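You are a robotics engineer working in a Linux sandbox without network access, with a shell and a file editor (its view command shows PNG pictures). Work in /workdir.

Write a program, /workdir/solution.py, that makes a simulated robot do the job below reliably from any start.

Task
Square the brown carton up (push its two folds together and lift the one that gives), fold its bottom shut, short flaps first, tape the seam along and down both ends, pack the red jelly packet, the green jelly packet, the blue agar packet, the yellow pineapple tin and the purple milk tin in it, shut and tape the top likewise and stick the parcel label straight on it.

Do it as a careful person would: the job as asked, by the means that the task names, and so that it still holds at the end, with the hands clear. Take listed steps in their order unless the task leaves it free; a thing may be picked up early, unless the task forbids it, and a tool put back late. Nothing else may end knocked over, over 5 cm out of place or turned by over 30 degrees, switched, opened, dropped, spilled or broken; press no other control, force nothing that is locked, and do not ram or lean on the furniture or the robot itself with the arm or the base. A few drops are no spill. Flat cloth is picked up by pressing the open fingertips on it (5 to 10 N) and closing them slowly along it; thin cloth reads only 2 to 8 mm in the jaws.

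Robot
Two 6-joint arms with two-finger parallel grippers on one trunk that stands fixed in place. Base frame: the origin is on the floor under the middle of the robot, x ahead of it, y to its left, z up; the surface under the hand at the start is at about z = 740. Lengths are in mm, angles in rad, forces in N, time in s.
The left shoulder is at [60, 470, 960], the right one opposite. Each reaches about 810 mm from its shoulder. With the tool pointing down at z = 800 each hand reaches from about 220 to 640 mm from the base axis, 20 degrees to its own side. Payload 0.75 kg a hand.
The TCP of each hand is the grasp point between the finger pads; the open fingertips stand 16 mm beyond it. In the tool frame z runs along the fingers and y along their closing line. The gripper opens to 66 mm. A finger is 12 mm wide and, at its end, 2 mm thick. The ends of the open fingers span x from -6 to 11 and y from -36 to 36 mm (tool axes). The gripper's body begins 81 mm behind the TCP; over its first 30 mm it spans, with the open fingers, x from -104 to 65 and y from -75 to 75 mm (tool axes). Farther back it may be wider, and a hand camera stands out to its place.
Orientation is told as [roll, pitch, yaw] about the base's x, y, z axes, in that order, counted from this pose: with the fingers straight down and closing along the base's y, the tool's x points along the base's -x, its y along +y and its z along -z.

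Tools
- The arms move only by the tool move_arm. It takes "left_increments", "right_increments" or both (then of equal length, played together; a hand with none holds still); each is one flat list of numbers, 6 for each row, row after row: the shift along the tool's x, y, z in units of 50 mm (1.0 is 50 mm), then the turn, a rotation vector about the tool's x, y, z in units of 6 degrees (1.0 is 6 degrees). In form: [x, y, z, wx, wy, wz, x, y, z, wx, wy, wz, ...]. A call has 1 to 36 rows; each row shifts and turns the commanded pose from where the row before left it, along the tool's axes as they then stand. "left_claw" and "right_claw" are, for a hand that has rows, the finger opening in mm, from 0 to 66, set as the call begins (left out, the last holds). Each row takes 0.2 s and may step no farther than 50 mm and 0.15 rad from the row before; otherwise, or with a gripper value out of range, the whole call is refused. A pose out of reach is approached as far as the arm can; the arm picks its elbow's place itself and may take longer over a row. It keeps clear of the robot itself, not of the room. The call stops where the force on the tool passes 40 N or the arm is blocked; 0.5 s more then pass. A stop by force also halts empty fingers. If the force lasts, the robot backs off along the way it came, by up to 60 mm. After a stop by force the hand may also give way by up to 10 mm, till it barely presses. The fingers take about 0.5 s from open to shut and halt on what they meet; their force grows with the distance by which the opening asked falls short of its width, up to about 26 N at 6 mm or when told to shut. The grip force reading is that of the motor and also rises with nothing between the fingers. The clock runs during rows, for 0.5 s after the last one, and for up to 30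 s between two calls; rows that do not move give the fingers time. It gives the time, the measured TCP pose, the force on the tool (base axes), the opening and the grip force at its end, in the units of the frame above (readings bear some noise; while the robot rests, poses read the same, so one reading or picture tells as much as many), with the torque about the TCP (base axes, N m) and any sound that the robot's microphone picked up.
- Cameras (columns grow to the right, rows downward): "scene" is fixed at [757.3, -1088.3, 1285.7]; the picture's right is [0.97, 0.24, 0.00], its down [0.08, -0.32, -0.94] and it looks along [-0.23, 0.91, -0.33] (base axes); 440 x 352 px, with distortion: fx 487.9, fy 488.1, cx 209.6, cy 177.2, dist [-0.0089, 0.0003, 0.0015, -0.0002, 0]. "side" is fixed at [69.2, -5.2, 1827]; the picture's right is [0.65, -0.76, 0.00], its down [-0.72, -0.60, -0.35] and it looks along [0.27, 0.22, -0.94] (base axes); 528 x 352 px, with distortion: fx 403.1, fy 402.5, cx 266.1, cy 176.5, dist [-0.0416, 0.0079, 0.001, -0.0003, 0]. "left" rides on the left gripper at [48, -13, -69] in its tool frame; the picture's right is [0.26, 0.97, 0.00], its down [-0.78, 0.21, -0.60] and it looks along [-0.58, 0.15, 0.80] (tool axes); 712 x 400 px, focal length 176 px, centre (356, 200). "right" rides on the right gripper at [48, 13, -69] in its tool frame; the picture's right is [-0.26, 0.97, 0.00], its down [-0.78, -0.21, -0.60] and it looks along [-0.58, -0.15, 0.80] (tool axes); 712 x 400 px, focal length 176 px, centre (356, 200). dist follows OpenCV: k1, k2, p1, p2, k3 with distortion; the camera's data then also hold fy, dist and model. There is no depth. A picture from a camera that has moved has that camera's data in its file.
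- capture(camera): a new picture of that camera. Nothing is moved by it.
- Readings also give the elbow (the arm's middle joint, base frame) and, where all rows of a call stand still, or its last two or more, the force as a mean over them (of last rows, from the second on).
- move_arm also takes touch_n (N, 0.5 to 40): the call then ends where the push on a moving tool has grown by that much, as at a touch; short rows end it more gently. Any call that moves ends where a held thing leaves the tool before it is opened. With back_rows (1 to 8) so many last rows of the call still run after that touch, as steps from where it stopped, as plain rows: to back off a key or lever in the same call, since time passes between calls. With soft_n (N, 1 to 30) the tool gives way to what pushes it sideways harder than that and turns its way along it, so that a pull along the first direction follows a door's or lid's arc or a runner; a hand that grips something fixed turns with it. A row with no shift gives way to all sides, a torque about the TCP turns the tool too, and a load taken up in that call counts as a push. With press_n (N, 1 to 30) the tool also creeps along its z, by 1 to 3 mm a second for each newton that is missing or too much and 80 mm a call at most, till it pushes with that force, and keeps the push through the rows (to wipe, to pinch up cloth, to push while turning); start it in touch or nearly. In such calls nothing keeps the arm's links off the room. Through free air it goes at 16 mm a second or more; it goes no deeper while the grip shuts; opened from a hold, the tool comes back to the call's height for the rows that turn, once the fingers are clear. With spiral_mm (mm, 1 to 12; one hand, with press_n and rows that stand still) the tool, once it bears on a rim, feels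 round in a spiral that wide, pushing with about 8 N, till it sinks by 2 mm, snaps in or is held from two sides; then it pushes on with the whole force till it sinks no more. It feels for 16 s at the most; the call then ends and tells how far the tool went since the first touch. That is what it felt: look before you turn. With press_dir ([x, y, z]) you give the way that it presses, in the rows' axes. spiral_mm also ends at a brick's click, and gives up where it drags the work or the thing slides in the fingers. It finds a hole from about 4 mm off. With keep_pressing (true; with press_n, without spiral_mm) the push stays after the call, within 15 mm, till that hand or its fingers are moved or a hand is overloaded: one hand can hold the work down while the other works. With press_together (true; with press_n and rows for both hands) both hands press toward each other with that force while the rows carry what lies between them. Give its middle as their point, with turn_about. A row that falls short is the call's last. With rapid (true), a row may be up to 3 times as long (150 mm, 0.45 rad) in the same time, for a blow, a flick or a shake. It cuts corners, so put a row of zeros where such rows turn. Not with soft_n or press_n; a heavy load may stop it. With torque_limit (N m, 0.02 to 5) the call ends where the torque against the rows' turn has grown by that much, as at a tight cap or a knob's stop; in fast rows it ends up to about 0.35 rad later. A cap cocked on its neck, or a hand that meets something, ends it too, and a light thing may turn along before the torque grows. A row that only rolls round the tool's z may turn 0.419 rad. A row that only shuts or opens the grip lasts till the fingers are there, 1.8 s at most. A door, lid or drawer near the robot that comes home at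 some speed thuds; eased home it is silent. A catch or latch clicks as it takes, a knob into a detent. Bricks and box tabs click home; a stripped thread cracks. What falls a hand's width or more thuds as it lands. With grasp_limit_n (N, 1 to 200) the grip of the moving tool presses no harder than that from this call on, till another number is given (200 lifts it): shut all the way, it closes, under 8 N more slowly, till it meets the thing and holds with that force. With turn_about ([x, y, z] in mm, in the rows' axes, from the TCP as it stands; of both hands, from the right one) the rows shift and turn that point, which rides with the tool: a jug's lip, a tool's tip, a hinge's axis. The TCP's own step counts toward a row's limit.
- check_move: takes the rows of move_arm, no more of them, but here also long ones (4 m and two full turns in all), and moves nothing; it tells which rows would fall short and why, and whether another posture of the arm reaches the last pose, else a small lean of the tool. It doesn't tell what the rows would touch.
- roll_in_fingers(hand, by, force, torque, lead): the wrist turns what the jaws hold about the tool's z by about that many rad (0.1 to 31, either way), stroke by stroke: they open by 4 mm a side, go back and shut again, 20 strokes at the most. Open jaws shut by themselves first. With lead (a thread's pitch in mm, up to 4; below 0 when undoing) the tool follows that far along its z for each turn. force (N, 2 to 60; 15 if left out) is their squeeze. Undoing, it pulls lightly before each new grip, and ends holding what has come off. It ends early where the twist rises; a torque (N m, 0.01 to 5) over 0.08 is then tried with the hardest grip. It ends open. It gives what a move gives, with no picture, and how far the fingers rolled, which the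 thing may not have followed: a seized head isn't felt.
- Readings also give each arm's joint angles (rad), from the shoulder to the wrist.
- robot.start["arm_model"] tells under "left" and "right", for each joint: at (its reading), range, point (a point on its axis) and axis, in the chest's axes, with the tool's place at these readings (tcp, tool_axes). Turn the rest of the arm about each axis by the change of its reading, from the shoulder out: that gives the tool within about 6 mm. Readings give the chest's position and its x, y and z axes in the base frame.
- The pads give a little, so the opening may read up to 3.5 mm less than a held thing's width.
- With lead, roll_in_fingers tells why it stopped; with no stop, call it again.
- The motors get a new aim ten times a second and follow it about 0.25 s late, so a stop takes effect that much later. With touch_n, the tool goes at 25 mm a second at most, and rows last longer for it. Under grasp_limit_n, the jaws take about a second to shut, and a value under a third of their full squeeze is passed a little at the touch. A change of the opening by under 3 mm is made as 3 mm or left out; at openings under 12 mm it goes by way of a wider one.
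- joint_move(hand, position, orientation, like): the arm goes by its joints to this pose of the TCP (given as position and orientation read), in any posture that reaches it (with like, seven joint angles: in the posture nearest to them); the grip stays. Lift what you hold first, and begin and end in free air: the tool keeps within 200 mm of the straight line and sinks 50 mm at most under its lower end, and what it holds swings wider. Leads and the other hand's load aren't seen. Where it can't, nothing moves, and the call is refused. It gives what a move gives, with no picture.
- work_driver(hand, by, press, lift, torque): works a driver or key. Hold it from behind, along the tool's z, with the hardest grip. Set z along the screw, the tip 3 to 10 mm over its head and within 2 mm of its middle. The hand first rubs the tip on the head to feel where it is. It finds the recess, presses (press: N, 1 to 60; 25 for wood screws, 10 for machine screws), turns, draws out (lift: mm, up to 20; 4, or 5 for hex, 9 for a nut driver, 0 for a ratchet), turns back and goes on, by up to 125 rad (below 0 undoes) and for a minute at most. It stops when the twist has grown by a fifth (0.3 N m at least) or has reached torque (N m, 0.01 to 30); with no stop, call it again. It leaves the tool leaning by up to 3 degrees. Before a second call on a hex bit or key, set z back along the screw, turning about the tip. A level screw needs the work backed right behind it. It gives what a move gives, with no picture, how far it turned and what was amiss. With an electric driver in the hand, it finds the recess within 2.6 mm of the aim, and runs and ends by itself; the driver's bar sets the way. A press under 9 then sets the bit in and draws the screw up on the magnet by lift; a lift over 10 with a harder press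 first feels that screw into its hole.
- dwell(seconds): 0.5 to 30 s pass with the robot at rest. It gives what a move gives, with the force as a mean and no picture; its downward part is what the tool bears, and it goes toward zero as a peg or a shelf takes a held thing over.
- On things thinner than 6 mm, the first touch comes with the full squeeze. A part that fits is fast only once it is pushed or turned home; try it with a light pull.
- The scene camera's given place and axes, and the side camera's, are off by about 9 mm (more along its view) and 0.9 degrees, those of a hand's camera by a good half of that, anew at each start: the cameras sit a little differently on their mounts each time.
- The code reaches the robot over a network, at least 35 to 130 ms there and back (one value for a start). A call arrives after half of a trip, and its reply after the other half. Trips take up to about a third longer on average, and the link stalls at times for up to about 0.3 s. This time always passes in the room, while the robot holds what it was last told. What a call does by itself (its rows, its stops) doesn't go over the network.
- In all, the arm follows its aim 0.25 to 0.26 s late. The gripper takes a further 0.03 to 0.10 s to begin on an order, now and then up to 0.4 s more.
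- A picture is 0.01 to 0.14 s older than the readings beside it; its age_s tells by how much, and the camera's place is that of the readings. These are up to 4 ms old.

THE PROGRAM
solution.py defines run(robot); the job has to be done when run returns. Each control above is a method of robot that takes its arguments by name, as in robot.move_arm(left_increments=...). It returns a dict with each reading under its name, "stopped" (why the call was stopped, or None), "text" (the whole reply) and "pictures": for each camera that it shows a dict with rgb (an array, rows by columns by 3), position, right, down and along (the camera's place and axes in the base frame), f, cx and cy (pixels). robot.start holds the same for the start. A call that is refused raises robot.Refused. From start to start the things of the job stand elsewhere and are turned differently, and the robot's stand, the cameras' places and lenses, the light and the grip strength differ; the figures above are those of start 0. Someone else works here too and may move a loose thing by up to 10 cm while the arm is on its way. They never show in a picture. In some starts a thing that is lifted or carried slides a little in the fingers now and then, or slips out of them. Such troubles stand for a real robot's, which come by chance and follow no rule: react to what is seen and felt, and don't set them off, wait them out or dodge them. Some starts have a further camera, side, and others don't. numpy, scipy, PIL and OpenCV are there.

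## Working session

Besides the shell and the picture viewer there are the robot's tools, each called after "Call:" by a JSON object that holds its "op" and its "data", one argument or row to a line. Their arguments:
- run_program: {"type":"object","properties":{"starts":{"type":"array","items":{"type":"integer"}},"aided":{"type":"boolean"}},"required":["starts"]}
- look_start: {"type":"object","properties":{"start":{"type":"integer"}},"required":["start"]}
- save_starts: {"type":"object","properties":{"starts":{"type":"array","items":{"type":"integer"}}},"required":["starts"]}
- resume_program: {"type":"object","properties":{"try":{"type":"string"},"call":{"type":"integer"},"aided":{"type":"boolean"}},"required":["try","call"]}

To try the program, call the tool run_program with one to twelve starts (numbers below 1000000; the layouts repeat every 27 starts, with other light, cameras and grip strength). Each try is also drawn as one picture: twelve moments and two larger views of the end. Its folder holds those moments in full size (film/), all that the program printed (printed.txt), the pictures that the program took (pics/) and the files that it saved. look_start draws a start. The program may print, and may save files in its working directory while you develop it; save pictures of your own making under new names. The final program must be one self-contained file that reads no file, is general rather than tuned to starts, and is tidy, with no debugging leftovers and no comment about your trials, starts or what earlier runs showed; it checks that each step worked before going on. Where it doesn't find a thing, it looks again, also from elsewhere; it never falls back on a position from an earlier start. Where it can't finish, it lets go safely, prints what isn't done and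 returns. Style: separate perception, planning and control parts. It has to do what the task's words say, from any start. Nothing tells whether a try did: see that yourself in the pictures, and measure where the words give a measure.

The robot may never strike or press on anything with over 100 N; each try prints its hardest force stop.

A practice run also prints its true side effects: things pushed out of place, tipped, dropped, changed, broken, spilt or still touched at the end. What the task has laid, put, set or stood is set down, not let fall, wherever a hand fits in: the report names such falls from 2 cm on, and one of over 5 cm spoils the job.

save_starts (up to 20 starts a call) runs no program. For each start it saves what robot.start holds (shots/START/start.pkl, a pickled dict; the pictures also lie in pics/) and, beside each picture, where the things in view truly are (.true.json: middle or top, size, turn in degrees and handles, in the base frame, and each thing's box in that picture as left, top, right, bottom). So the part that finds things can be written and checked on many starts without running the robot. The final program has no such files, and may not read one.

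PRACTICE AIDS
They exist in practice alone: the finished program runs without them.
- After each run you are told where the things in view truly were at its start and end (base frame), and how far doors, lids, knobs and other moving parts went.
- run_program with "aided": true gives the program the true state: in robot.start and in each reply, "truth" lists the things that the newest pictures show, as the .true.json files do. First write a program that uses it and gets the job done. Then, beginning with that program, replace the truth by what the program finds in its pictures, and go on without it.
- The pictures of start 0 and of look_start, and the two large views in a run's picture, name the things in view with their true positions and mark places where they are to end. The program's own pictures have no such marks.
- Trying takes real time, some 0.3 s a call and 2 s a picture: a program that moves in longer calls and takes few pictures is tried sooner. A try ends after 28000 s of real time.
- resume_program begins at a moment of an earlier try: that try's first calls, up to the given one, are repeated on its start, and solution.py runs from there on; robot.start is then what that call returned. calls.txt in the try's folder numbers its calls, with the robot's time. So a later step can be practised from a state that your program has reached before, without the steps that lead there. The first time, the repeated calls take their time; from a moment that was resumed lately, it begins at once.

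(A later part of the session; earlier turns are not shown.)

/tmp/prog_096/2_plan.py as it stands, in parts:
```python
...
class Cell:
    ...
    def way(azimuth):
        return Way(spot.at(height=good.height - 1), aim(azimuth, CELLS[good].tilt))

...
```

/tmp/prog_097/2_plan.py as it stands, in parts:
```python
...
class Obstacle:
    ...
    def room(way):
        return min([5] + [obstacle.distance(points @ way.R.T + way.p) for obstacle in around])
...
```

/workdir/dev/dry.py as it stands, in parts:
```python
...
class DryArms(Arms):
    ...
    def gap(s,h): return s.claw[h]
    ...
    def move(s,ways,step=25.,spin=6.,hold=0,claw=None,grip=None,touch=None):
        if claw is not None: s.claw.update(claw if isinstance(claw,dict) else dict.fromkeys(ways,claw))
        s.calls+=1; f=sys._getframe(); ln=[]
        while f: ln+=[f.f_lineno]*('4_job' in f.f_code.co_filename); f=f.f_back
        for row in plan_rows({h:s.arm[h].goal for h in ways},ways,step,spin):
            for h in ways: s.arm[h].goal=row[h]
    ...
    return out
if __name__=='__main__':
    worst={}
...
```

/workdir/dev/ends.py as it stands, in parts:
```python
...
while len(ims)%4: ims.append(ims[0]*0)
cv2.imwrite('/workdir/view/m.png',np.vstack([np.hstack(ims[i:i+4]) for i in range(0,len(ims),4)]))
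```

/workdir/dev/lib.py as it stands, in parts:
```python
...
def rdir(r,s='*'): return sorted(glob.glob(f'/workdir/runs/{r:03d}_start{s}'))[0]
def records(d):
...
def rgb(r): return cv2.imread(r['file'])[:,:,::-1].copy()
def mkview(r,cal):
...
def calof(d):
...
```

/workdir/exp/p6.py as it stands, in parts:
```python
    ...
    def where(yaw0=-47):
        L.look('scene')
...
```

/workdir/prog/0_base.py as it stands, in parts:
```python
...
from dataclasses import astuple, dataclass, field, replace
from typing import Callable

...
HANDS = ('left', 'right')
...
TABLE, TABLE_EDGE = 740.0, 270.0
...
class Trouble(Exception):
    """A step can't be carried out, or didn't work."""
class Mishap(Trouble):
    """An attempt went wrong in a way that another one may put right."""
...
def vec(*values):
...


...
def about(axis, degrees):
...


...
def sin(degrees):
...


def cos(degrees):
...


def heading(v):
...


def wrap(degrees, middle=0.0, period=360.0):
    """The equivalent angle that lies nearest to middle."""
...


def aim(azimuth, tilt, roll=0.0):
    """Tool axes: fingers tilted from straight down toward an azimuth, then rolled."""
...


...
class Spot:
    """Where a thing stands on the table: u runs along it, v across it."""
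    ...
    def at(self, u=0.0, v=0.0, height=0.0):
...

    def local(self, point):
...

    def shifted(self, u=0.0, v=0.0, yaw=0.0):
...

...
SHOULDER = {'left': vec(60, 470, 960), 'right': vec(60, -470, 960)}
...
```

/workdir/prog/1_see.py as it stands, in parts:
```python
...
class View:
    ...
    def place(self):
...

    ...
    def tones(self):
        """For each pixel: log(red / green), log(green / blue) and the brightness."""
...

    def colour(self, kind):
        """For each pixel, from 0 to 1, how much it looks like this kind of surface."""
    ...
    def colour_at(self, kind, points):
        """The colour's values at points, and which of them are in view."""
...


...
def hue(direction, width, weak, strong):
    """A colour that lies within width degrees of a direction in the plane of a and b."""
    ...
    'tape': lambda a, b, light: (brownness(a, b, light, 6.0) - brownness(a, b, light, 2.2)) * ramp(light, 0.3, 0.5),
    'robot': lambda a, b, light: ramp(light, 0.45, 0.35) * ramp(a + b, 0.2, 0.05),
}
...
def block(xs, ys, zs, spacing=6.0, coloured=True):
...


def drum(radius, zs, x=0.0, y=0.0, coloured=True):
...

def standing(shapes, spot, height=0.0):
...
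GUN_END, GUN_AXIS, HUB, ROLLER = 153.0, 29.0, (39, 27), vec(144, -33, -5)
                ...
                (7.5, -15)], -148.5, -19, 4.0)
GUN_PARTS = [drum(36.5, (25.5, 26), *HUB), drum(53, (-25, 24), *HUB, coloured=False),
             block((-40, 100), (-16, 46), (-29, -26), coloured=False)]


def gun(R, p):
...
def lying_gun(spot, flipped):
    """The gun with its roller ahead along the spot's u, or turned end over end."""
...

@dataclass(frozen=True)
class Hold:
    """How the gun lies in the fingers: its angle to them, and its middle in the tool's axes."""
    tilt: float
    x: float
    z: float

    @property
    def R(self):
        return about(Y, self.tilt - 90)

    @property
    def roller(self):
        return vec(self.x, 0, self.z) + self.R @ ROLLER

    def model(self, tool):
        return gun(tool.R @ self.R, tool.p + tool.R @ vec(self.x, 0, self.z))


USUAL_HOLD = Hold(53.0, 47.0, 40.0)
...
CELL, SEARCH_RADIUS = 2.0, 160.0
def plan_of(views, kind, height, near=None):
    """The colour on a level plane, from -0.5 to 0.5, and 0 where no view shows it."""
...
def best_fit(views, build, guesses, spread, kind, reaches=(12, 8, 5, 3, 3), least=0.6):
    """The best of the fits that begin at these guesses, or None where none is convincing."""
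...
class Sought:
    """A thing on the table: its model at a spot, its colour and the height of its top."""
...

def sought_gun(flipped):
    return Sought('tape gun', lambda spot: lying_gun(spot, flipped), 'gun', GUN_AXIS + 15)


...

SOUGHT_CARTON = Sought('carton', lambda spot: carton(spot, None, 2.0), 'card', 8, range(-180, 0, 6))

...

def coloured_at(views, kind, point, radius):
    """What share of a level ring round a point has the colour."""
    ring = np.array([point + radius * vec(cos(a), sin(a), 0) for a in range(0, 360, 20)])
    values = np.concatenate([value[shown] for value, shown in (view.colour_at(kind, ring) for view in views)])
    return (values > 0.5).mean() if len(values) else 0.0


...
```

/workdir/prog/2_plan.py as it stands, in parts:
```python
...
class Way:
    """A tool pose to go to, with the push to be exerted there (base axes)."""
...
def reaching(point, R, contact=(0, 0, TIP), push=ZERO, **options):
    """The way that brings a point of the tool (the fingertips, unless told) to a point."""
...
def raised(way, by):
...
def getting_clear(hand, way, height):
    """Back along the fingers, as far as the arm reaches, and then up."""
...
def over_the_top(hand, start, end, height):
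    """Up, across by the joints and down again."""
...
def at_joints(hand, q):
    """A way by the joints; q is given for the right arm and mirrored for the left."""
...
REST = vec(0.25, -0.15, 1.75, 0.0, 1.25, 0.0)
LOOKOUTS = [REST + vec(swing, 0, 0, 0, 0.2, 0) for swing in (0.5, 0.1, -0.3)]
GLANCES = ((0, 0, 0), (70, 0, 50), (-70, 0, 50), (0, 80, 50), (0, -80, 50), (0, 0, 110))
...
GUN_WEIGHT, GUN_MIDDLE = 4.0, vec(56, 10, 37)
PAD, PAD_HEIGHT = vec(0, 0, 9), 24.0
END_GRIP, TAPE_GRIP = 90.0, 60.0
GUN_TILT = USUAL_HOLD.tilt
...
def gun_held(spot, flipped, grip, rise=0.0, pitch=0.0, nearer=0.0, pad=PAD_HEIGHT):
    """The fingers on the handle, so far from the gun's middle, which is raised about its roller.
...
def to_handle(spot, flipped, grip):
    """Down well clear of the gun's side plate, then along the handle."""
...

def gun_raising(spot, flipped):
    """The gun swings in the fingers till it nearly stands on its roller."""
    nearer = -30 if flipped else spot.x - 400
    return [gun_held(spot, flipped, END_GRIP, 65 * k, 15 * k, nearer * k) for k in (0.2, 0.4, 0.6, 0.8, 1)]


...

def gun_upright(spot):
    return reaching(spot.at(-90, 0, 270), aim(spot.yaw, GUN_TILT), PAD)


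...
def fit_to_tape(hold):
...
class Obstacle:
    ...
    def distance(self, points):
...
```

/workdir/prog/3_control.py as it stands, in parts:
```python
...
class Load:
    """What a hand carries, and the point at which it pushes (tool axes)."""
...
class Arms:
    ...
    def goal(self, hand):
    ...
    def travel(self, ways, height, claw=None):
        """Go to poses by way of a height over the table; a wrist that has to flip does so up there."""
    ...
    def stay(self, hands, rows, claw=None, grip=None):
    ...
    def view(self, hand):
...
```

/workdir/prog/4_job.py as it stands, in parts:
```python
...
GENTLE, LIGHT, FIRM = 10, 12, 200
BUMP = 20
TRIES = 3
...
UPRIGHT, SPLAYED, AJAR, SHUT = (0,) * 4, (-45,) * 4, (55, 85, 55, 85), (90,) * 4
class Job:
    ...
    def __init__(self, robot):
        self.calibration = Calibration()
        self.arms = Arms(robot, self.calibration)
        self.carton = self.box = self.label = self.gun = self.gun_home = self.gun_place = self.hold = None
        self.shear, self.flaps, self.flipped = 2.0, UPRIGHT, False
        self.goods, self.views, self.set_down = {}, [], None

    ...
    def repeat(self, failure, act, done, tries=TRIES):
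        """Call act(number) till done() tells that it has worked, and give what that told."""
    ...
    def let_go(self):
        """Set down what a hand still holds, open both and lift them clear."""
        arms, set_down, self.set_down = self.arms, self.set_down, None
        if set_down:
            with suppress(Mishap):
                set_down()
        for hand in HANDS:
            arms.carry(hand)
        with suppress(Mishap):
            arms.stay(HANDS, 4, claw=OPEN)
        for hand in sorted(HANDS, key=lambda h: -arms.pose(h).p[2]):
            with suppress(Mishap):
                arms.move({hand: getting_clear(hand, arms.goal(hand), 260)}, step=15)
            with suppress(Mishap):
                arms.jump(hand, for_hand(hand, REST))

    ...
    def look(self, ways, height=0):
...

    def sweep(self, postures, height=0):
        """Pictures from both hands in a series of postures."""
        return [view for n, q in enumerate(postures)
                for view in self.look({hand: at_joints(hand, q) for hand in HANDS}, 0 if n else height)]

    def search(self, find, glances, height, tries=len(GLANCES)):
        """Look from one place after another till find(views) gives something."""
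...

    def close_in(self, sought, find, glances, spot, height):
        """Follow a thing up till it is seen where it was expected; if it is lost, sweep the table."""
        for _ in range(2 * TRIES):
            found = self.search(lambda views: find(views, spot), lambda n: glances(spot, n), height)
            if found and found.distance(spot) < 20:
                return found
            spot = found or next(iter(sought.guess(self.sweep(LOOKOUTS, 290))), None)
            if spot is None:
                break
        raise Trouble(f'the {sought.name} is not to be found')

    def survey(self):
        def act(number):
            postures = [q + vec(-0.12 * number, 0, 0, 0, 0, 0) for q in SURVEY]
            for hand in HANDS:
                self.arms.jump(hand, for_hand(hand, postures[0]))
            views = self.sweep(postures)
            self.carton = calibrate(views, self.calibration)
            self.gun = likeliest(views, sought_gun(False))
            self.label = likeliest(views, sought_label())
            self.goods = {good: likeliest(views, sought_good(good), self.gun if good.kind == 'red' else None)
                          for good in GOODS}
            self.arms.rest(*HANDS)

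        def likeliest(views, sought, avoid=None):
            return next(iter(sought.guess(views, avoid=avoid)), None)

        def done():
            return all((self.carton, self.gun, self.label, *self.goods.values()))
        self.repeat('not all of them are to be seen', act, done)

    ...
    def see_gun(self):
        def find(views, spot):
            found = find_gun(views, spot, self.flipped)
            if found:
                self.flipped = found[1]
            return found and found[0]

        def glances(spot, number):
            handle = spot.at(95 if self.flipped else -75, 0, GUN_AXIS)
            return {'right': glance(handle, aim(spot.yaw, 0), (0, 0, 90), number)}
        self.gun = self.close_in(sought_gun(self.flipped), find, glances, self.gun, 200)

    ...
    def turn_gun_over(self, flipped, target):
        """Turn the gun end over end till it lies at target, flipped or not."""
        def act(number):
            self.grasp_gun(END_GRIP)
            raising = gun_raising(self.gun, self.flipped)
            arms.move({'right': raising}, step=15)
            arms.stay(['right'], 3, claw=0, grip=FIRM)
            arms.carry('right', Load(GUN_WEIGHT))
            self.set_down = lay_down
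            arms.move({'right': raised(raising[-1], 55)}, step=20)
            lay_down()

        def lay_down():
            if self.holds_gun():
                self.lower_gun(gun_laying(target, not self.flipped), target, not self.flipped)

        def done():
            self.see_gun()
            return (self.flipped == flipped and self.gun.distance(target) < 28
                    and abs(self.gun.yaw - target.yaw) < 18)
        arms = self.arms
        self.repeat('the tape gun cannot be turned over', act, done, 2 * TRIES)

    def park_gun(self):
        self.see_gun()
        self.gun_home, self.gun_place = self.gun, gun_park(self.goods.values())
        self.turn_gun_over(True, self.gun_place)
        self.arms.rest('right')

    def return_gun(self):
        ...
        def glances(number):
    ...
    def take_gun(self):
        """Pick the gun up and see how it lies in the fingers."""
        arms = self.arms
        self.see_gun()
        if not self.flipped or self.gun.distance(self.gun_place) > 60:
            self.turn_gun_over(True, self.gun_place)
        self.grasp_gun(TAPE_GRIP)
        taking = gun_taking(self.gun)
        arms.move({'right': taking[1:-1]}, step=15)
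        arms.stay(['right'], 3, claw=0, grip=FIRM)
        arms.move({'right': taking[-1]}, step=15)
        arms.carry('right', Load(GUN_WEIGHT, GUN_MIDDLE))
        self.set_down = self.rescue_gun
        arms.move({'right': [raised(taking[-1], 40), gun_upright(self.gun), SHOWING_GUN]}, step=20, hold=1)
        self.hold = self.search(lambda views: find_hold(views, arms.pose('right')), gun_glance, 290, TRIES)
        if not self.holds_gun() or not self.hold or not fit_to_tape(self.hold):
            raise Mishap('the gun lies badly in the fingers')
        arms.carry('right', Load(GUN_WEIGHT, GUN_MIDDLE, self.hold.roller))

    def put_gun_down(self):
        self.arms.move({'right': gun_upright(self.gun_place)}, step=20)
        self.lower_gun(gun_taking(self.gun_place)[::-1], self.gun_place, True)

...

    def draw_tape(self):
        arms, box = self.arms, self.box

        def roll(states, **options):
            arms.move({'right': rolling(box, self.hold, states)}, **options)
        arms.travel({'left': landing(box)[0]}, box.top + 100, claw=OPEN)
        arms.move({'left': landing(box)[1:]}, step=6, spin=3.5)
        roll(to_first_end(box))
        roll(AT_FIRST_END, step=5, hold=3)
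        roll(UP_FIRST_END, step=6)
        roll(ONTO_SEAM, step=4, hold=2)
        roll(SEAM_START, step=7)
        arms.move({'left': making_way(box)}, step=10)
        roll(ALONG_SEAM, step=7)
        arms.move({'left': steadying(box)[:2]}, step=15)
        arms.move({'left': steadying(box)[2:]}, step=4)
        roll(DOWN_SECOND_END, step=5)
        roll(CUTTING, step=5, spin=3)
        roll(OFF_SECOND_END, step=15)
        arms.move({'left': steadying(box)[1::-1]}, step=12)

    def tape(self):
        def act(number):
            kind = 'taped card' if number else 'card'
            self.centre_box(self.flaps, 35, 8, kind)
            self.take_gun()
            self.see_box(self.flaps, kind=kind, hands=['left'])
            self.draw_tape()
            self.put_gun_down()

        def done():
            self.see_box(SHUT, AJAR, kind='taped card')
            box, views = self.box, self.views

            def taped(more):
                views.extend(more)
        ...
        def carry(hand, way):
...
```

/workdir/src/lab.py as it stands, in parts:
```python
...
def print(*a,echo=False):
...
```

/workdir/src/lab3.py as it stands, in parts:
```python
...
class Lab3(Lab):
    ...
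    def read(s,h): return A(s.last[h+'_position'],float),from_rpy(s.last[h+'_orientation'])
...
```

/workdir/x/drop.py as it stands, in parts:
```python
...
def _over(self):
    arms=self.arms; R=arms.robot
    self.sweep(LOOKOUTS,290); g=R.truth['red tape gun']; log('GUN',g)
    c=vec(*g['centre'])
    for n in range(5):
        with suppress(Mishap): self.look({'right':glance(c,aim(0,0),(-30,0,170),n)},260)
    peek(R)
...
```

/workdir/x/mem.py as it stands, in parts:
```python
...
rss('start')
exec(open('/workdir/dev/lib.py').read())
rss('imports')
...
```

```bash
cd /workdir; cp -r prog x/prog_v1b; python3 - <<'Q'
p='prog/1_see.py'; s=open(p).read()
s=s.replace("""    'robot': lambda""","""    'roll': hue(63, 12, 0.45, 0.8),
    'robot': lambda""")
s=s.replace("""GUN_PARTS = [drum(36.5, (25.5, 26), *HUB), drum(53, (-25, 24), *HUB, coloured=False),
             block((-40, 100), (-16, 46), (-29, -26), coloured=False)]
""","""ROLL_RADIUS = 53.0
PLATE = block((-40, 100), (-16, 46), (-29, -26), coloured=False)
GUN_PARTS = [drum(36.5, (25.5, 26), *HUB), drum(ROLL_RADIUS, (-25, 24), *HUB, coloured=False), PLATE]
ROLL_PARTS = [drum(ROLL_RADIUS, (-25, 24), *HUB), PLATE]
""")
s=s.replace('''@dataclass(frozen=True)
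class Hold:''','''@dataclass(frozen=True)
class Lie:
    """A way in which the gun can come to rest: flat, or on the rim of its roll."""
    R: np.ndarray
    flat: bool
    flipped: bool = False

    def pose(self, roll):
        """The gun's axes and middle, given the spot of its roll."""
        R = about(Z, roll.yaw) @ self.R
        return R, roll.at(height=GUN_AXIS if self.flat else ROLL_RADIUS) - R @ vec(*HUB, 0)


LIES = (Lie(np.eye(3), True), Lie(about(Y, 180), True, True),
        *(Lie(about(Y, pitch) @ about(X, -90), False) for pitch in (48.5, -21.6)))


@dataclass(frozen=True)
class Hold:''')
s=s.replace('''def coloured_at(''','''def find_fallen_gun(views):
    """The spot of the gun's roll and how the gun rests, wherever it is and however it is turned."""
    def handle_colour(lie, roll):
        R, p = lie.pose(roll)
        points = p + np.outer(range(-140, -20, 10), R[:, 0])
        return sum(value[shown].sum() for value, shown in (view.colour_at('gun', points) for view in views))

    found = []
    for near in SOUGHT_ROLL.guess(views):
        for lie in LIES:
            around = (replace(near, yaw=yaw).shifted(v=v) for yaw in range(-180, 180, 8) for v in (-20, 0, 20))
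            guess = max(around, key=lambda roll: handle_colour(lie, roll))
            handle = best_fit(views, lambda v: gun(*lie.pose(Spot(*v))), [astuple(guess)], (20, 20, 10), 'gun',
                              (16, 12, 8, 5, 3, 3), 0.4)
            if handle:
                roll = fit(views, lambda v: [(part, *lie.pose(Spot(*v))) for part in ROLL_PARTS], handle.values,
                           (2, 2, 1), 'roll', (3, 3))
                found.append((handle.match * roll.match, handle.spot, lie))
    match, *best = max(found, key=lambda option: option[0], default=(0,))
    return best if match > 0.2 else None


def coloured_at(''')
s=s.replace('''SOUGHT_CARTON = ''','''SOUGHT_ROLL = Sought('roll', lambda spot: standing([drum(35, (0, 1))], spot), 'roll', ROLL_RADIUS, range(1))
SOUGHT_CARTON = ''')
open(p,'w').write(s)
Q
cat > x/fallen.py <<'Q'
exec(open('/workdir/dev/lib.py').read())
_bf=best_fit; _fit=fit
def fit(views,build,start,spread,kind,*a,**k):
    f=_fit(views,build,start,spread,kind,*a,**k)
    if VERB: print('   ',kind,np.round(start),np.round(f.values),'m%.2f n%d s%.1f'%(f.match,f.count,f.spread[:2].max()))
    return f
VERB=1
if __name__=='__main__':
  cal=calof(rdir(112,1010)); ims=[]
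  for r in (114,115,116):
    rs=[x for x in records(rdir(r)) if x['tag']=='over' and x['cam']=='right']
    vs=[mkview(x,cal) for x in rs]; t=time.time(); f=find_fallen_gun(vs); print(r,len(vs),f and (f[0],[l is f[1] for l in LIES].index(True),f[1].pose(f[0])[1]),time.time()-t, rs[-1]['seen'].get('red tape gun'))
    v=vs[3]; ims.append(np.hstack([v.rgb[:250,:,::-1],cv2.cvtColor((v.colour('roll')[:250]*255).astype(np.uint8),8)]))
    a,b,l=v.tones(); m=(v.colour('roll')>.3)|(v.colour('tape')>.3); print('roll tones',np.percentile(a[m]-cal.tint['right'][0],[5,50,95]),np.percentile(b[m]-cal.tint['right'][1],[5,50,95]))
  cv2.imwrite('/workdir/view/m.png',np.vstack(ims))
Q
python3 x/fallen.py
```

```text
    gun [ 508. -469. -100.] [ 512. -477.  -98.] m0.09 n72 s1.0
    gun [ 488. -466.   92.] [ 464. -434.   82.] m0.15 n54 s2.2
    gun [ 502. -452.  -44.] [ 466. -443.  -78.] m0.79 n407 s0.3
    roll [ 466. -443.  -78.] [ 467. -442.  -78.] m0.33 n93 s0.5
    gun [ 468. -469.  100.] [ 486. -461.   87.] m0.08 n68 s0.8
    gun [ 420.  140. -180.] [ 420.  140. -180.] m0.00 n0 s20.0
    gun [ 420.  140. -180.] [ 420.  140. -180.] m0.00 n0 s20.0
    gun [ 420.  140. -180.] [ 420.  140. -180.] m0.00 n0 s20.0
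    gun [ 420.  140. -180.] [ 420.  140. -180.] m0.00 n0 s20.0
    gun [413.  70.   4.] [414.  65.   9.] m0.02 n2 s19.9
    gun [ 412.   90. -156.] [ 417.   81. -149.] m0.02 n2 s19.1
    gun [ 412.  110. -180.] [ 412.  110. -180.] m0.00 n0 s20.0
    gun [412.  90.  12.] [417.  84.  16.] m0.02 n2 s18.4
114 8 (Spot(x=np.float64(466.4487475186541), y=np.float64(-442.8332035435149), yaw=np.float64(-77.84587749263048)), 2, array([ 465.27, -437.34,  840.1 ])) 1.9841346740722656 {'name': 'red tape gun', 'centre': [465.0, -429.0, 827.0], 'size': [307.0, 125.0, 58.0], 'yaw': -78.0, 'tilt': 90, 'foot_top_z': [671.0, 983.0], 'handles': [[455.0, -381.0, 908.0]]}
roll tones [0.22 0.25 0.28] [0.5  0.53 0.55]
    gun [461.  45.  68.] [461.  45.  68.] m0.00 n0 s20.0
    gun [ 442.   72. -180.] [ 442.   72. -180.] m0.00 n0 s20.0
    gun [ 442.   72. -180.] [ 442.   72. -180.] m0.00 n0 s20.0
    gun [442.  52.  84.] [442.  52.  84.] m0.00 n0 s20.0
    gun [ 616.  208. -180.] [ 616.  208. -180.] m0.00 n0 s20.0
    gun [ 616.  208. -180.] [ 616.  208. -180.] m0.00 n0 s20.0
    gun [ 616.  208. -180.] [ 616.  208. -180.] m0.00 n0 s20.0
    gun [ 616.  208. -180.] [ 616.  208. -180.] m0.00 n0 s20.0
115 8 None 1.03810715675354 {'name': 'red tape gun', 'centre': [289.0, -427.0, 769.0], 'size': [307.0, 125.0, 58.0], 'yaw': -54.0, 'tilt': 0, 'foot_top_z': [740.0, 798.0], 'handles': [[220.0, -362.0, 769.0]]}
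roll tones [0.24 0.28 0.35] [0.5  0.56 0.61]
    gun [418.  70.  84.] [418.  70.  84.] m0.00 n0 s20.0
    gun [ 438.   88. -180.] [ 438.   88. -180.] m0.00 n0 s20.0
    gun [ 438.   88. -180.] [ 438.   88. -180.] m0.00 n0 s20.0
    gun [418.  67.  92.] [418.  67.  92.] m0.00 n0 s20.0
    gun [ 464. -498.   92.] [ 460. -511.   93.] m0.12 n105 s1.2
    gun [ 445. -505.  -68.] [ 492. -508.  -81.] m0.14 n64 s1.6
    gun [ 480. -510.   52.] [ 486. -514.   50.] m0.07 n61 s1.0
    gun [ 484. -497.   92.] [ 493. -523.   92.] m0.16 n131 s0.8
116 8 None 1.3156795501708984 {'name': 'red tape gun', 'centre': [507.0, -440.0, 827.0], 'size': [307.0, 125.0, 58.0], 'yaw': -128.0, 'tilt': 90, 'foot_top_z': [671.0, 983.0], 'handles': [[537.0, -401.0, 908.0]]}
roll tones [0.25 0.27 0.29] [0.49 0.54 0.62]
```

View /workdir/view/m.png

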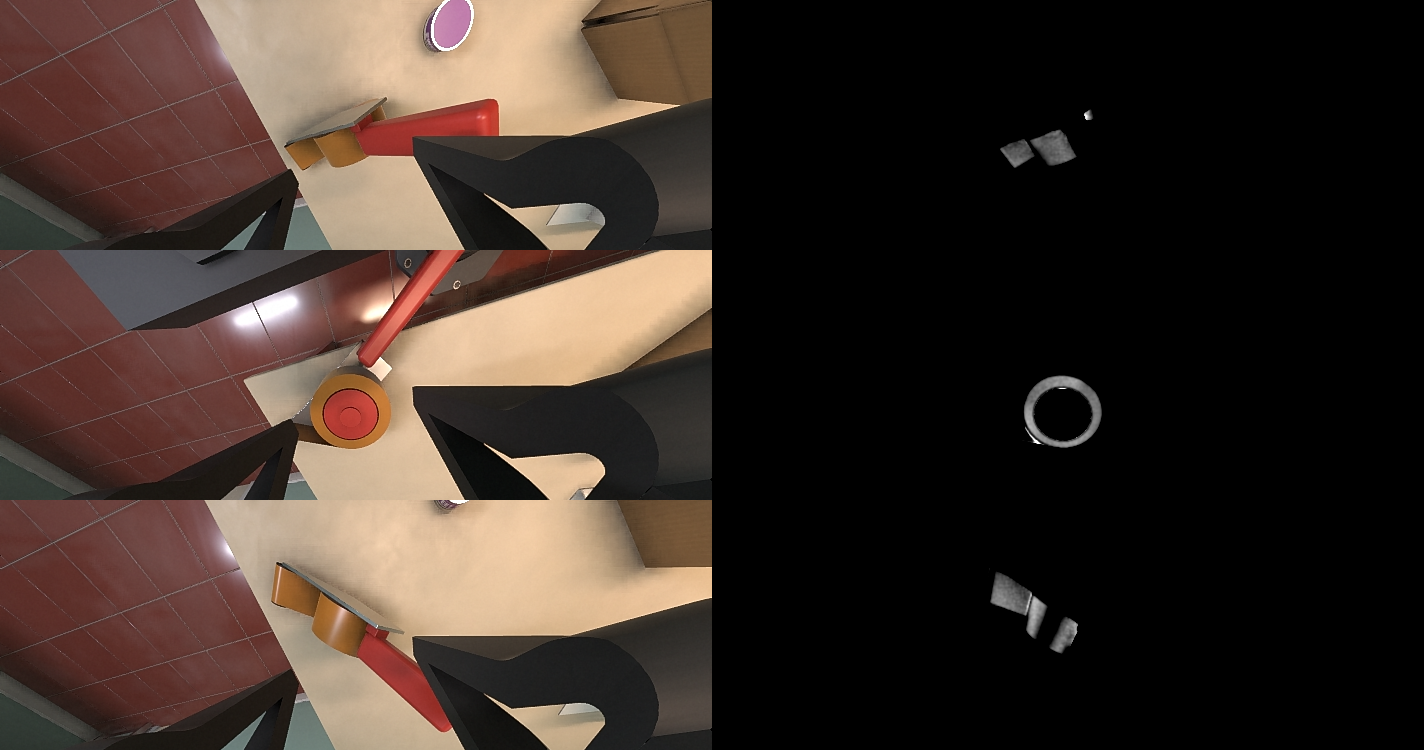

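```bash
cd /workdir; python3 - <<'Q'
import re
p='prog/1_see.py'; s=open(p).read()
s=s.replace("""    'roll': hue(63, 12, 0.45, 0.8),
""","")
s=re.sub(r"SOUGHT_ROLL = .*\n","",s)
a=s.index("def find_fallen_gun"); b=s.index("def coloured_at")
s=s[:a]+'''def likeliest_roll(views, lie):
    """Try the gun everywhere and at every yaw: red along the handle, none around it, and brown at the roll."""
    R, p = lie.pose(Spot(0, 0, 0))
    probes = [('gun', p + x * R[:, 0], ((0, 1), (-26, -0.5), (26, -0.5))) for x in (-138, -102, -66, -30)]
    probes += [('gun', p - 165 * R[:, 0], ((0, -1),)), ('taped card', p + R @ vec(HUB[0], 66, 0), ((0, 2),))]
    plans = [plan_of(views, kind, point[2] - TABLE) for kind, point, _ in probes]
    options = []
    for yaw in range(-180, 180, 8):
        score = 0
        for (_, point, weights), (cells, plan) in zip(probes, plans):
            for v, weight in weights:
                shift = about(Z, yaw) @ (point + v * Y) / CELL
                score += weight * cv2.warpAffine(plan, np.c_[np.eye(2), -shift[:2]], plan.shape[::-1])
        cell = np.unravel_index(score.argmax(), score.shape)
        options.append((score[cell], *cells[cell][:2], yaw))
    return Spot(*max(options)[1:])


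def find_fallen_gun(views):
    """The spot of the gun's roll and how the gun rests, wherever it is and however it is turned."""
    options = []
    for lie in LIES:
        handle = best_fit(views, lambda v: gun(*lie.pose(Spot(*v))), [astuple(likeliest_roll(views, lie))],
                          (15, 15, 8), 'gun', (10, 7, 5, 3, 3), 0.3)
        if handle:
            roll = fit(views, lambda v: [(part, *lie.pose(Spot(*v))) for part in ROLL_PARTS], handle.values,
                       (2, 2, 1), 'taped card', (3, 3))
            options.append((handle.match * roll.match, handle.spot, lie))
    match, *found = max(options, key=lambda option: option[0], default=(0,))
    return found if match > 0.15 else None


'''+s[b:]
open(p,'w').write(s)
Q
sed -i "s/v.colour('roll')/v.colour('taped card')/g" x/fallen.py; python3 x/fallen.py | cut -c1-260
```

```text
    gun [200.  48.  92.] [209.  61.  90.] m0.46 n53 s1.5
    taped card [209.  61.  90.] [209.  61.  90.] m0.00 n0 s2.0
    gun [240.  50. -84.] [262.  60. -90.] m0.57 n46 s1.6
    taped card [262.  60. -90.] [262.  60. -90.] m0.00 n0 s2.0
    gun [ 464. -432.  -84.] [ 466. -443.  -78.] m0.79 n407 s0.3
    taped card [ 466. -443.  -78.] [ 467. -443.  -78.] m0.53 n149 s0.3
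    gun [244.  56.  84.] [245.  63.  85.] m0.40 n36 s1.5
    taped card [245.  63.  85.] [245.  63.  85.] m0.00 n0 s2.0
114 8 (Spot(x=np.float64(466.3929342798047), y=np.float64(-442.8420334751582), yaw=np.float64(-77.89227433659356)), 2, array([ 465.21, -437.35,  840.1 ])) 7.4114038944244385 {'name': 'red tape gun', 'centre': [465.0, -429.0, 827.0], 'size': [307.0, 125.0, 58.0
roll tones [0.09 0.11 0.25] [0.11 0.18 0.52]
    gun [ 330. -448.  -52.] [ 316. -449.  -54.] m0.87 n485 s0.3
    taped card [ 316. -449.  -54.] [ 318. -449.  -54.] m0.87 n231 s0.3
    gun [ 270.   -8. -100.] [ 277.  -14. -103.] m0.26 n40 s1.2
    gun [ 282. -464.  -76.] [ 287. -471.  -75.] m0.10 n35 s0.6
    gun [ 288. -480.  -60.] [ 285. -472.  -58.] m0.32 n135 s0.4
    taped card [ 285. -472.  -58.] [ 287. -471.  -58.] m0.07 n14 s0.8
115 8 (Spot(x=np.float64(316.354605430604), y=np.float64(-448.5699303071064), yaw=np.float64(-53.956053011325906)), 0, array([ 271.58, -432.92,  769.  ])) 6.4273998737335205 {'name': 'red tape gun', 'centre': [289.0, -427.0, 769.0], 'size': [307.0, 125.0, 58.0
roll tones [0.07 0.21 0.3 ] [0.09 0.28 0.6 ]
    gun [204.  46.  92.] [208.  67.  90.] m0.45 n50 s1.7
    taped card [208.  67.  90.] [208.  67.  90.] m0.00 n0 s2.0
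    gun [240.  52. -84.] [262.  64. -90.] m0.54 n44 s1.6
    taped card [262.  64. -90.] [262.  64. -90.] m0.03 n1 s2.0
    gun [ 484. -454. -132.] [ 493. -450. -130.] m0.77 n316 s0.4
    taped card [ 493. -450. -130.] [ 495. -452. -129.] m0.59 n161 s0.3
    gun [200.  50. 100.] [231.  63.  89.] m0.54 n42 s1.5
    taped card [231.  63.  89.] [231.  63.  89.] m0.00 n0 s2.0
116 8 (Spot(x=np.float64(492.620747966722), y=np.float64(-449.50355021524075), yaw=np.float64(-129.80559449130618)), 2, array([ 496.22, -445.19,  840.1 ])) 6.060540437698364 {'name': 'red tape gun', 'centre': [507.0, -440.0, 827.0], 'size': [307.0, 125.0, 58.0
roll tones [0.11 0.13 0.28] [0.15 0.19 0.57]
```

```bash
cd /workdir; python3 - <<'Q'
p='prog/1_see.py'; s=open(p).read()
s=s.replace("""        score = 0
        for (_, point, weights), (cells, plan) in zip(probes, plans):
""","""        score = np.where(cells[..., 0] > TABLE_EDGE + 15, 0.0, -np.inf)
        for (_, point, weights), plan in zip(probes, plans):
""")
s=s.replace("""    plans = [plan_of(views, kind, point[2] - TABLE) for kind, point, _ in probes]
    options = []
""","""    (cells, *_), plans = zip(*(plan_of(views, kind, point[2] - TABLE) for kind, point, _ in probes))
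    options = []
""")
s=s.replace('''def sought_gun(flipped):
    return Sought('tape gun', lambda spot: lying_gun(spot, flipped), 'gun', GUN_AXIS + 15)
''','''def sought_gun(flipped):
    return Sought('tape gun', lambda spot: lying_gun(spot, flipped), 'gun', GUN_AXIS + 15)
''')
open(p,'w').write(s)

p='prog/2_plan.py'; s=open(p).read()
s=s.replace("LOOKOUTS = [REST + vec(swing, 0, 0, 0, 0.2, 0) for swing in (0.5, 0.1, -0.3)]",
"""LOOKOUTS = [REST + vec(swing, lean, -0.9 * lean, 0, 0.42 - 1.45 * lean, 0)
            for swing, leans in ((0.4, (0, 0.2, 0.4)), (-0.1, (0.4, 0.2, 0))) for lean in leans]""")
a=s.index("def gun_raising"); b=s.index("def gun_upright")
s=s[:a]+'''def for_the_wrist(spot):
    """The spot, turned by as little as it takes to keep the right wrist off its stops."""
    outward = heading(spot.at() - SHOULDER['right'])
    return replace(spot, yaw=outward + np.clip(wrap(spot.yaw - outward), -160, 160))


def gun_raising(spot, flipped):
    """The gun swings in the fingers till it nearly stands on its roller."""
    nearer = -30 * max(0, cos(spot.yaw)) if flipped else max(0, (spot.x - 400) * cos(spot.yaw))
    return [gun_held(spot, flipped, END_GRIP, 65 * k, 15 * k, nearer * k) for k in (0.2, 0.4, 0.6, 0.8, 1)]


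def gun_lifting(way, flipped):
    """Off the table, and round till the hand faces ahead."""
    return [raised(way, 55), Way(way.p + 55 * Z, aim(0, -15 if flipped else 15), by_joints=True)]


def gun_laying(spot, flipped, slid=0.0):
    """The reverse of raising: the roller touches down first and is drawn to its place."""
    nearer = 25 if flipped else max(-25, spot.x - 415)
    return [gun_held(spot, flipped, END_GRIP + slid, rise, 35 * rise / 65, nearer * share, 2 * GUN_AXIS - PAD_HEIGHT)
            for rise, share in ((65, 1), (55, 0.95), (42, 0.9), (28, 0.85), (14, 0.7), (5, 0), (-0.4, 0))]


def gun_taking(spot, slid=0.0):
    """The flipped gun swings to its working angle, and from there on turns with the hand."""
    return [gun_held(spot, True, TAPE_GRIP + slid, rise, min(0, 90 - GUN_TILT - rise), -rise / 4)
            for rise in (0, 12, 25, 37, 45, 65)]


def gun_tipping(roll, room):
    """Shut fingers push the top of a standing roll toward the side where there is room."""
    side = np.copysign(1, roll.local(room.at())[1])
    return [reaching(roll.at(20, side * v, height), aim(wrap(roll.yaw + 90, 0, 180), 0))
            for v, height in ((-58, 130), (-58, 78), (18, 78), (0, 130))]


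'''+s[b:]
open(p,'w').write(s)

p='prog/4_job.py'; s=open(p).read()
s=s.replace("""        self.shear, self.flaps, self.flipped = 2.0, UPRIGHT, False
""","""        self.shear, self.flaps, self.flipped, self.gun_astray = 2.0, UPRIGHT, False, False
""")
s=s.replace("""        arms, set_down, self.set_down = self.arms, self.set_down, None
        if set_down:
            with suppress(Mishap):
                set_down()
        for hand in HANDS:
""","""        arms = self.arms
        for _ in range(TRIES):
            with suppress(Mishap):
                if self.set_down:
                    self.set_down()
                break
        self.set_down = None
        for hand in HANDS:
""")
a=s.index("    def close_in("); b=s.index("    def survey(")
s=s[:a]+'''    def follow_up(self, find, glances, spot, height):
        """Look at a thing from close by till it is seen where it was expected; None if it is lost."""
        for _ in range(TRIES):
            expected, spot = spot, self.search(lambda views: find(views, spot), lambda n: glances(spot, n), height)
            if not spot or spot.distance(expected) < 20:
                return spot
        return None

    def close_in(self, sought, find, glances, spot, height):
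        """Follow a thing up; if it is lost, sweep the table for it."""
        for _ in range(TRIES):
            found = self.follow_up(find, glances, spot, height)
            if found:
                return found
            spot = next(iter(sought.guess(self.sweep(LOOKOUTS, 290))), spot)
        raise Trouble(f'the {sought.name} is not to be found')

'''+s[b:]
s=s.replace('''    def sweep(self, postures, height=0):
        """Pictures from both hands in a series of postures."""
        return [view for n, q in enumerate(postures)
                for view in self.look({hand: at_joints(hand, q) for hand in HANDS}, 0 if n else height)]
''','''    def sweep(self, postures, height=0, hands=HANDS):
        """Pictures from the hands in a series of postures."""
        return [view for n, q in enumerate(postures)
                for view in self.look({hand: at_joints(hand, q) for hand in hands}, 0 if n else height)]
''')
a=s.index("        self.gun = self.close_in(sought_gun"); b=s.index("    def park_gun")
s=s[:a]+'''        found = not self.gun_astray and self.follow_up(find, glances, self.gun, 200)
        if found:
            self.gun = found
        else:
            self.seek_gun()

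    def seek_gun(self):
        """Look for the gun from high up; one that stands on its roll is tipped onto its side."""
        arms = self.arms
        for number in range(2 * TRIES):
            with suppress(Mishap):
                postures = [q + vec(0.2 * (number % 3), 0, 0, 0, 0, 0) for q in LOOKOUTS]
                roll, lie = find_fallen_gun(self.sweep(postures, 290, ['right']))
                if lie and lie.flat:
                    self.gun, self.flipped = Spot(*lie.pose(roll)[1][:2], wrap(roll.yaw)), lie.flipped
                    return
                if lie:
                    ways = gun_tipping(roll, self.gun_place or roll)
                    arms.travel({'right': ways[0]}, 290, claw=4)
                    arms.move({'right': ways[1:]}, step=6)
        raise Trouble('the tape gun is not to be found')

    def holds_gun(self):
        return 15 < self.arms.gap('right') < 27

    def gun_lies(self, flipped, spot, distance):
        return self.flipped == flipped and self.gun.distance(spot) < distance and abs(self.gun.yaw - spot.yaw) < 18

    def grasp_gun(self, spot, grip):
        """Take the handle lightly, so that the gun can swing in the fingers."""
        ways = to_handle(spot, self.flipped, grip)
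        self.arms.travel({'right': ways[0]}, 290 if self.gun_astray else 0, claw=52)
        self.arms.move({'right': ways[1:]}, step=10)
        self.gun_astray = True
        self.arms.stay(['right'], 9, claw=0, grip=LIGHT)
        if not self.holds_gun():
            raise Mishap('the fingers missed the handle')
        self.arms.carry('right', Load(GUN_WEIGHT / 3))

    def lower_gun(self, laying, spot, flipped, rescue=False):
        """Feel for the table with the roller, let the gun swing down and let go of it.

        laying(slid) gives the ways for a gun that has slid so far through the fingers.
        """
        arms, touch, slid = self.arms, raised(laying(0)[0], 7 if flipped else 0), 0
        if not self.holds_gun():
            return
        if rescue:
            arms.move({'left': getting_clear('left', arms.goal('left'), 290)}, step=15)
            arms.move({'right': over_the_top('right', arms.goal('right'), raised(touch, 105), 390)}, step=20)
        else:
            arms.move({'right': raised(touch, 50)}, step=20)
        try:
            arms.move({'right': touch}, step=5, touch=BUMP)
        except Stopped:
            if not self.holds_gun():
                raise
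            slid = np.clip((arms.pose('right').p[2] - touch.p[2]) / sin(65), 0, 85)
        arms.carry('right', Load(GUN_WEIGHT / 3))
        arms.move({'right': laying(slid)[1:]}, step=15, claw=0, grip=LIGHT)
        self.gun, self.flipped, self.set_down, self.gun_astray = spot, flipped, None, not self.holds_gun()
        arms.carry('right')
        arms.stay(['right'], 4, claw=55)
        arms.shift('right', Z * 60)

    def turn_gun_over(self, flipped, target):
        """Turn the gun end over end till it lies at target, flipped or not."""
        def act(number):
            spot, over = for_the_wrist(self.gun), not self.flipped
            lay_down = partial(self.lower_gun, partial(gun_laying, target, over), target, over)
            self.grasp_gun(spot, END_GRIP)
            raising = gun_raising(spot, self.flipped)
            arms.move({'right': raising}, step=15)
            arms.stay(['right'], 3, claw=0, grip=FIRM)
            arms.carry('right', Load(GUN_WEIGHT))
            self.set_down = partial(lay_down, rescue=True)
            arms.move({'right': gun_lifting(raising[-1], self.flipped)}, step=20)
            lay_down()

        def done():
            self.see_gun()
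            return self.gun_lies(flipped, target, 28)
        arms = self.arms
        self.repeat('the tape gun cannot be turned over', act, done, 2 * TRIES)

    def ready_gun(self):
        self.see_gun()
        if not self.gun_lies(True, self.gun_place, 60):
            self.turn_gun_over(True, self.gun_place)

'''+s[b:]
s=s.replace("""        self.see_gun()
        if not self.flipped or self.gun.distance(self.gun_place) > 60:
            self.turn_gun_over(True, self.gun_place)
        self.grasp_gun(TAPE_GRIP)
""","""        self.ready_gun()
        self.grasp_gun(self.gun, TAPE_GRIP)
""")
s=s.replace("""        self.set_down = self.rescue_gun
""","""        self.set_down = partial(self.put_gun_down, rescue=True)
""")
a=s.index("    def put_gun_down("); b=s.index("    def draw_tape(")
s=s[:a]+'''    def put_gun_down(self, rescue=False):
        self.lower_gun(lambda slid: gun_taking(self.gun_place, slid)[::-1], self.gun_place, True, rescue)

'''+s[b:]
s=s.replace("""            self.draw_tape()
            self.put_gun_down()

        def done():
""","""            self.draw_tape()
            self.arms.move({'right': gun_upright(self.gun_place)}, step=20)
            self.put_gun_down()

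        def done():
            if self.gun_astray:
                self.ready_gun()
""")
open(p,'w').write(s)
p='prog/1_see.py'; s=open(p).read()
s=s.replace("""    match, *found = max(options, key=lambda option: option[0], default=(0,))
    return found if match > 0.15 else None
""","""    match, *found = max(options, key=lambda option: option[0], default=(0,))
    return found if match > 0.15 else (None, None)
""")
open(p,'w').write(s)
p='prog/0_base.py'; s=open(p).read()
s=s.replace("from typing import Callable","from functools import partial\nfrom typing import Callable")
open(p,'w').write(s)
Q
cat dev/dry.py | head -60; cat dev/dryjob.py | head -70
```

```text
"""Plays the job on a perfect robot with nominal perception, for reach and clearance."""
exec(open('/workdir/dev/lib.py').read())
def layout(s):
    T={}
    for f in glob.glob(f'/workdir/shots/{s}/pics/*.true.json'):
        d=json.load(open(f)); d=d if isinstance(d,list) else d.get('things',d)
        for t in d: T[t['name']]=t
    S=lambda t,dy=0:Spot(*t['centre'][:2],t['yaw']+dy)
    tin=S(T['purple milk tin']); y0=min(range(-365,-160,50),key=lambda y:abs(y-130-tin.y))
    return dict(goods={g:replace(S(T[g.name]),yaw=0) if g.lid else S(T[g.name]) for g in GOODS},label=S(T['parcel label'],90),
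        gun=Spot(510 if tin.x>415 else 460,y0,10).shifted(v=-17),carton=S(T['brown carton']) if 'brown carton' in T else Spot(460,y0+335,-90))
class DryArms(Arms):
    def __init__(s,cal):
        s.arm={h:Arm(h,cal) for h in HANDS}; s.trace=[]; s.tag=''; s.sounds=[]; s.claw=dict.fromkeys(HANDS,66); s.calls=0
        for h in HANDS: s.arm[h].goal=Row(REST*(MIRROR if h=='left' else 1),ZERO)
    def pose(s,h): return forward(h,s.arm[h].goal.q)
    def gap(s,h): return s.claw[h]
    def view(s,h): s.calls+=1
    def wait(s,t): pass
    def jump(s,h,q):
        s.calls+=1; s.arm[h].goal=Row(q,ZERO); s.trace.append((s.tag,[0],{h:s.arm[h].goal.q for h in HANDS},dict(s.claw)))
    def move(s,ways,step=25.,spin=6.,hold=0,claw=None,grip=None,touch=None):
        if claw is not None: s.claw.update(claw if isinstance(claw,dict) else dict.fromkeys(ways,claw))
        s.calls+=1; f=sys._getframe(); ln=[]
        while f: ln+=[f.f_lineno]*('4_job' in f.f_code.co_filename); f=f.f_back
        for row in plan_rows({h:s.arm[h].goal for h in ways},ways,step,spin):
            for h in ways: s.arm[h].goal=row[h]
            s.trace.append((s.tag,ln,{h:s.arm[h].goal.q for h in HANDS},dict(s.claw)))
exec(open('/workdir/dev/dryjob.py').read())
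def hull(g):
    f=[(x,y*(g/2+t),z) for x in(-6,6) for y in(-1,1) for z,t in((16,2),(0,8),(-20,20),(-40,28))]
    return np.array(f+[(x,y,z) for x in(-30,0,30) for y in(-75,0,75) for z in(-81,-110)]+[(-104,y,z) for y in(-30,30) for z in(-85,-130)]+[(65,y,z) for y in(-30,30) for z in(-62,-110)]+[(x,y,z) for x in(-35,35) for y in(-35,35) for z in(-160,-220)],float)
def clear(job,L):
    out={}
    for tag,n,q,claw in job.arms.trace:
        P={h:forward(h,q[h]) for h in HANDS}; H={h:hull(claw[h])@P[h].R.T+P[h].p for h in HANDS}
        def note(k,v):
            if v<out.get((tag,k),(1e9,))[0]: out[tag,k]=(v,n)
        note('hands',np.linalg.norm(H['left'][:,None]-H['right'],axis=2).min()-10)
        for h in HANDS:
            note(h[0]+' reach',590-np.linalg.norm(P[h].pivots[3]-SHOULDER[h]))
            def boxd(S,half,top): d=np.abs((H[h]-S.at())@about(Z,S.yaw)-[0,0,top/2])-[*half,top/2]; return (np.linalg.norm(np.maximum(d,0),axis=1)+np.minimum(d.max(1),0)).min()
            if 'label' not in tag: note(h[0]+' feeder',boxd(L['label'].shifted(u=12),(72,60),76))
            if tag in BEFORE:
                for g,S in L['goods'].items(): note(h[0]+' '+g.kind,boxd(S,(g.length/2,g.width/2),g.height))
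            note(h[0]+' leaflet',(668+(H[h][:,2]-740)*.36-H[h][:,0])[H[h][:,2]<1015].min(initial=999))
            note(h[0]+' platform',boxd(Spot(100,0,0),(100,600),120))
    return out
if __name__=='__main__':
    worst={}
    for s in range(27):
        L=layout(s); job=DryJob(L)
        for name in sys.argv[1].split():
            job.arms.tag=name
            try: getattr(job,name.rstrip('12'))()
            except Trouble as e:
                import traceback; fr=[f for f in traceback.extract_tb(e.__traceback__) if '4_job' in f.filename]
                print(s,name,e,[f.lineno for f in fr]); break
        for k,(v,n) in clear(job,L).items():
            if v<worst.get(k,(1e9,))[0]: worst[k]=(v,s,n)
BEFORE='park_gun bring_carton square stand_up fold_bottom tape1 turn_box splay'.split()
def find_box(views,guess,middle,looks,*a,**k): return Fit(np.r_[astuple(guess),90,looks[0]],ZERO,1,99)
def find_lying(views,near,shear): return Fit(np.r_[astuple(near),shear],ZERO,1,99)
def find_gun(views,near,flipped): return near,flipped
Sought.find=lambda s,views,near:near
def best_fit(views,build,guesses,*a,**k): return Fit(np.array(list(guesses)[0],float),ZERO,1,99)
shows_in_box=seam_is_taped=ends_are_taped=lambda *a:True
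shows_tape=lambda *a:False
class DryJob(Job):
    def __init__(s,L):
        globals()['Arms']=lambda r,c:DryArms(c); Job.__init__(s,None); s.__dict__.update(L); s.goods=dict(s.goods)
    def holds_gun(s): return True
    def span(s): return 360 if np.linalg.norm(s.arms.arm['left'].goal.push)<16 else 300
    def look(s,ways,height=0):
        try: return Job.look(s,ways,height)
        except Unreachable as e: print('   look:',s.arms.tag,e); raise
    def let_go(s): raise Trouble('let go: %r'%sys.exc_info()[1])
def find_good(views,good,near): return near
DryArms.gap=lambda s,h: s.fake
DryArms.fake=3
_pack=Job.pack
def pack(s,g): s.arms.fake=g.width; _pack(s,g); s.arms.fake=3
Job.pack=pack
log=lambda *a:None
```

```bash
cd /workdir; python3 - <<'Q'
p='prog/4_job.py'; s=open(p).read()
s=s.replace("""        if not self.holds_gun():
            return
        if rescue:""","""        self.check_gun()
        if rescue:""")
s=s.replace("""            if not self.holds_gun():
                raise
            slid""","""            self.check_gun()
            slid""")
s=s.replace("""        if not self.holds_gun():
            raise Mishap('the fingers missed the handle')
""","""        self.check_gun()
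""")
s=s.replace("""    def holds_gun(self):
        return 15 < self.arms.gap('right') < 27
""","""    def check_gun(self):
        if not 15 < self.arms.gap('right') < 27:
            raise Mishap('the fingers do not hold the tape gun')
""")
s=s.replace("""        self.gun, self.flipped, self.set_down, self.gun_astray = spot, flipped, None, not self.holds_gun()
""","""        self.check_gun()
        self.gun, self.flipped, self.set_down, self.gun_astray = spot, flipped, None, False
""")
s=s.replace("""        if not self.holds_gun() or not self.hold or not fit_to_tape(self.hold):
""","""        self.check_gun()
        if not self.hold or not fit_to_tape(self.hold):
""")
s=s.replace("""        arms = self.arms
        for number in range(2 * TRIES):
            with suppress(Mishap):
                postures""","""        arms, self.gun_astray = self.arms, True
        for number in range(2 * TRIES):
            with suppress(Mishap):
                postures""")
open(p,'w').write(s)
p='dev/dryjob.py'; s=open(p).read()
s=s.replace("def holds_gun(s): return True","def check_gun(s): pass")
s+="""
_stay=DryArms.stay
def stay(s,hands,rows,claw=None,grip=None):
    _stay(s,hands,rows,claw,grip)
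    if rows==3 and claw and claw>40: s.fake=claw
DryArms.stay=stay
"""
open(p,'w').write(s)
Q
grep -n holds_gun prog/*; time python3 dev/dry.py "park_gun square stand_up fold_bottom tape1 turn_box fill fold_top tape2 return_gun stick_label" 2>&1 | grep -i -E "gun|tape|let go|Error|look" | cut -c1-150 | head -30
```

```text
('park_gun', 'r reach') 7 layout 13 line [229]
real	1m14.334s
user	1m14.277s
sys	0m0.091s
```

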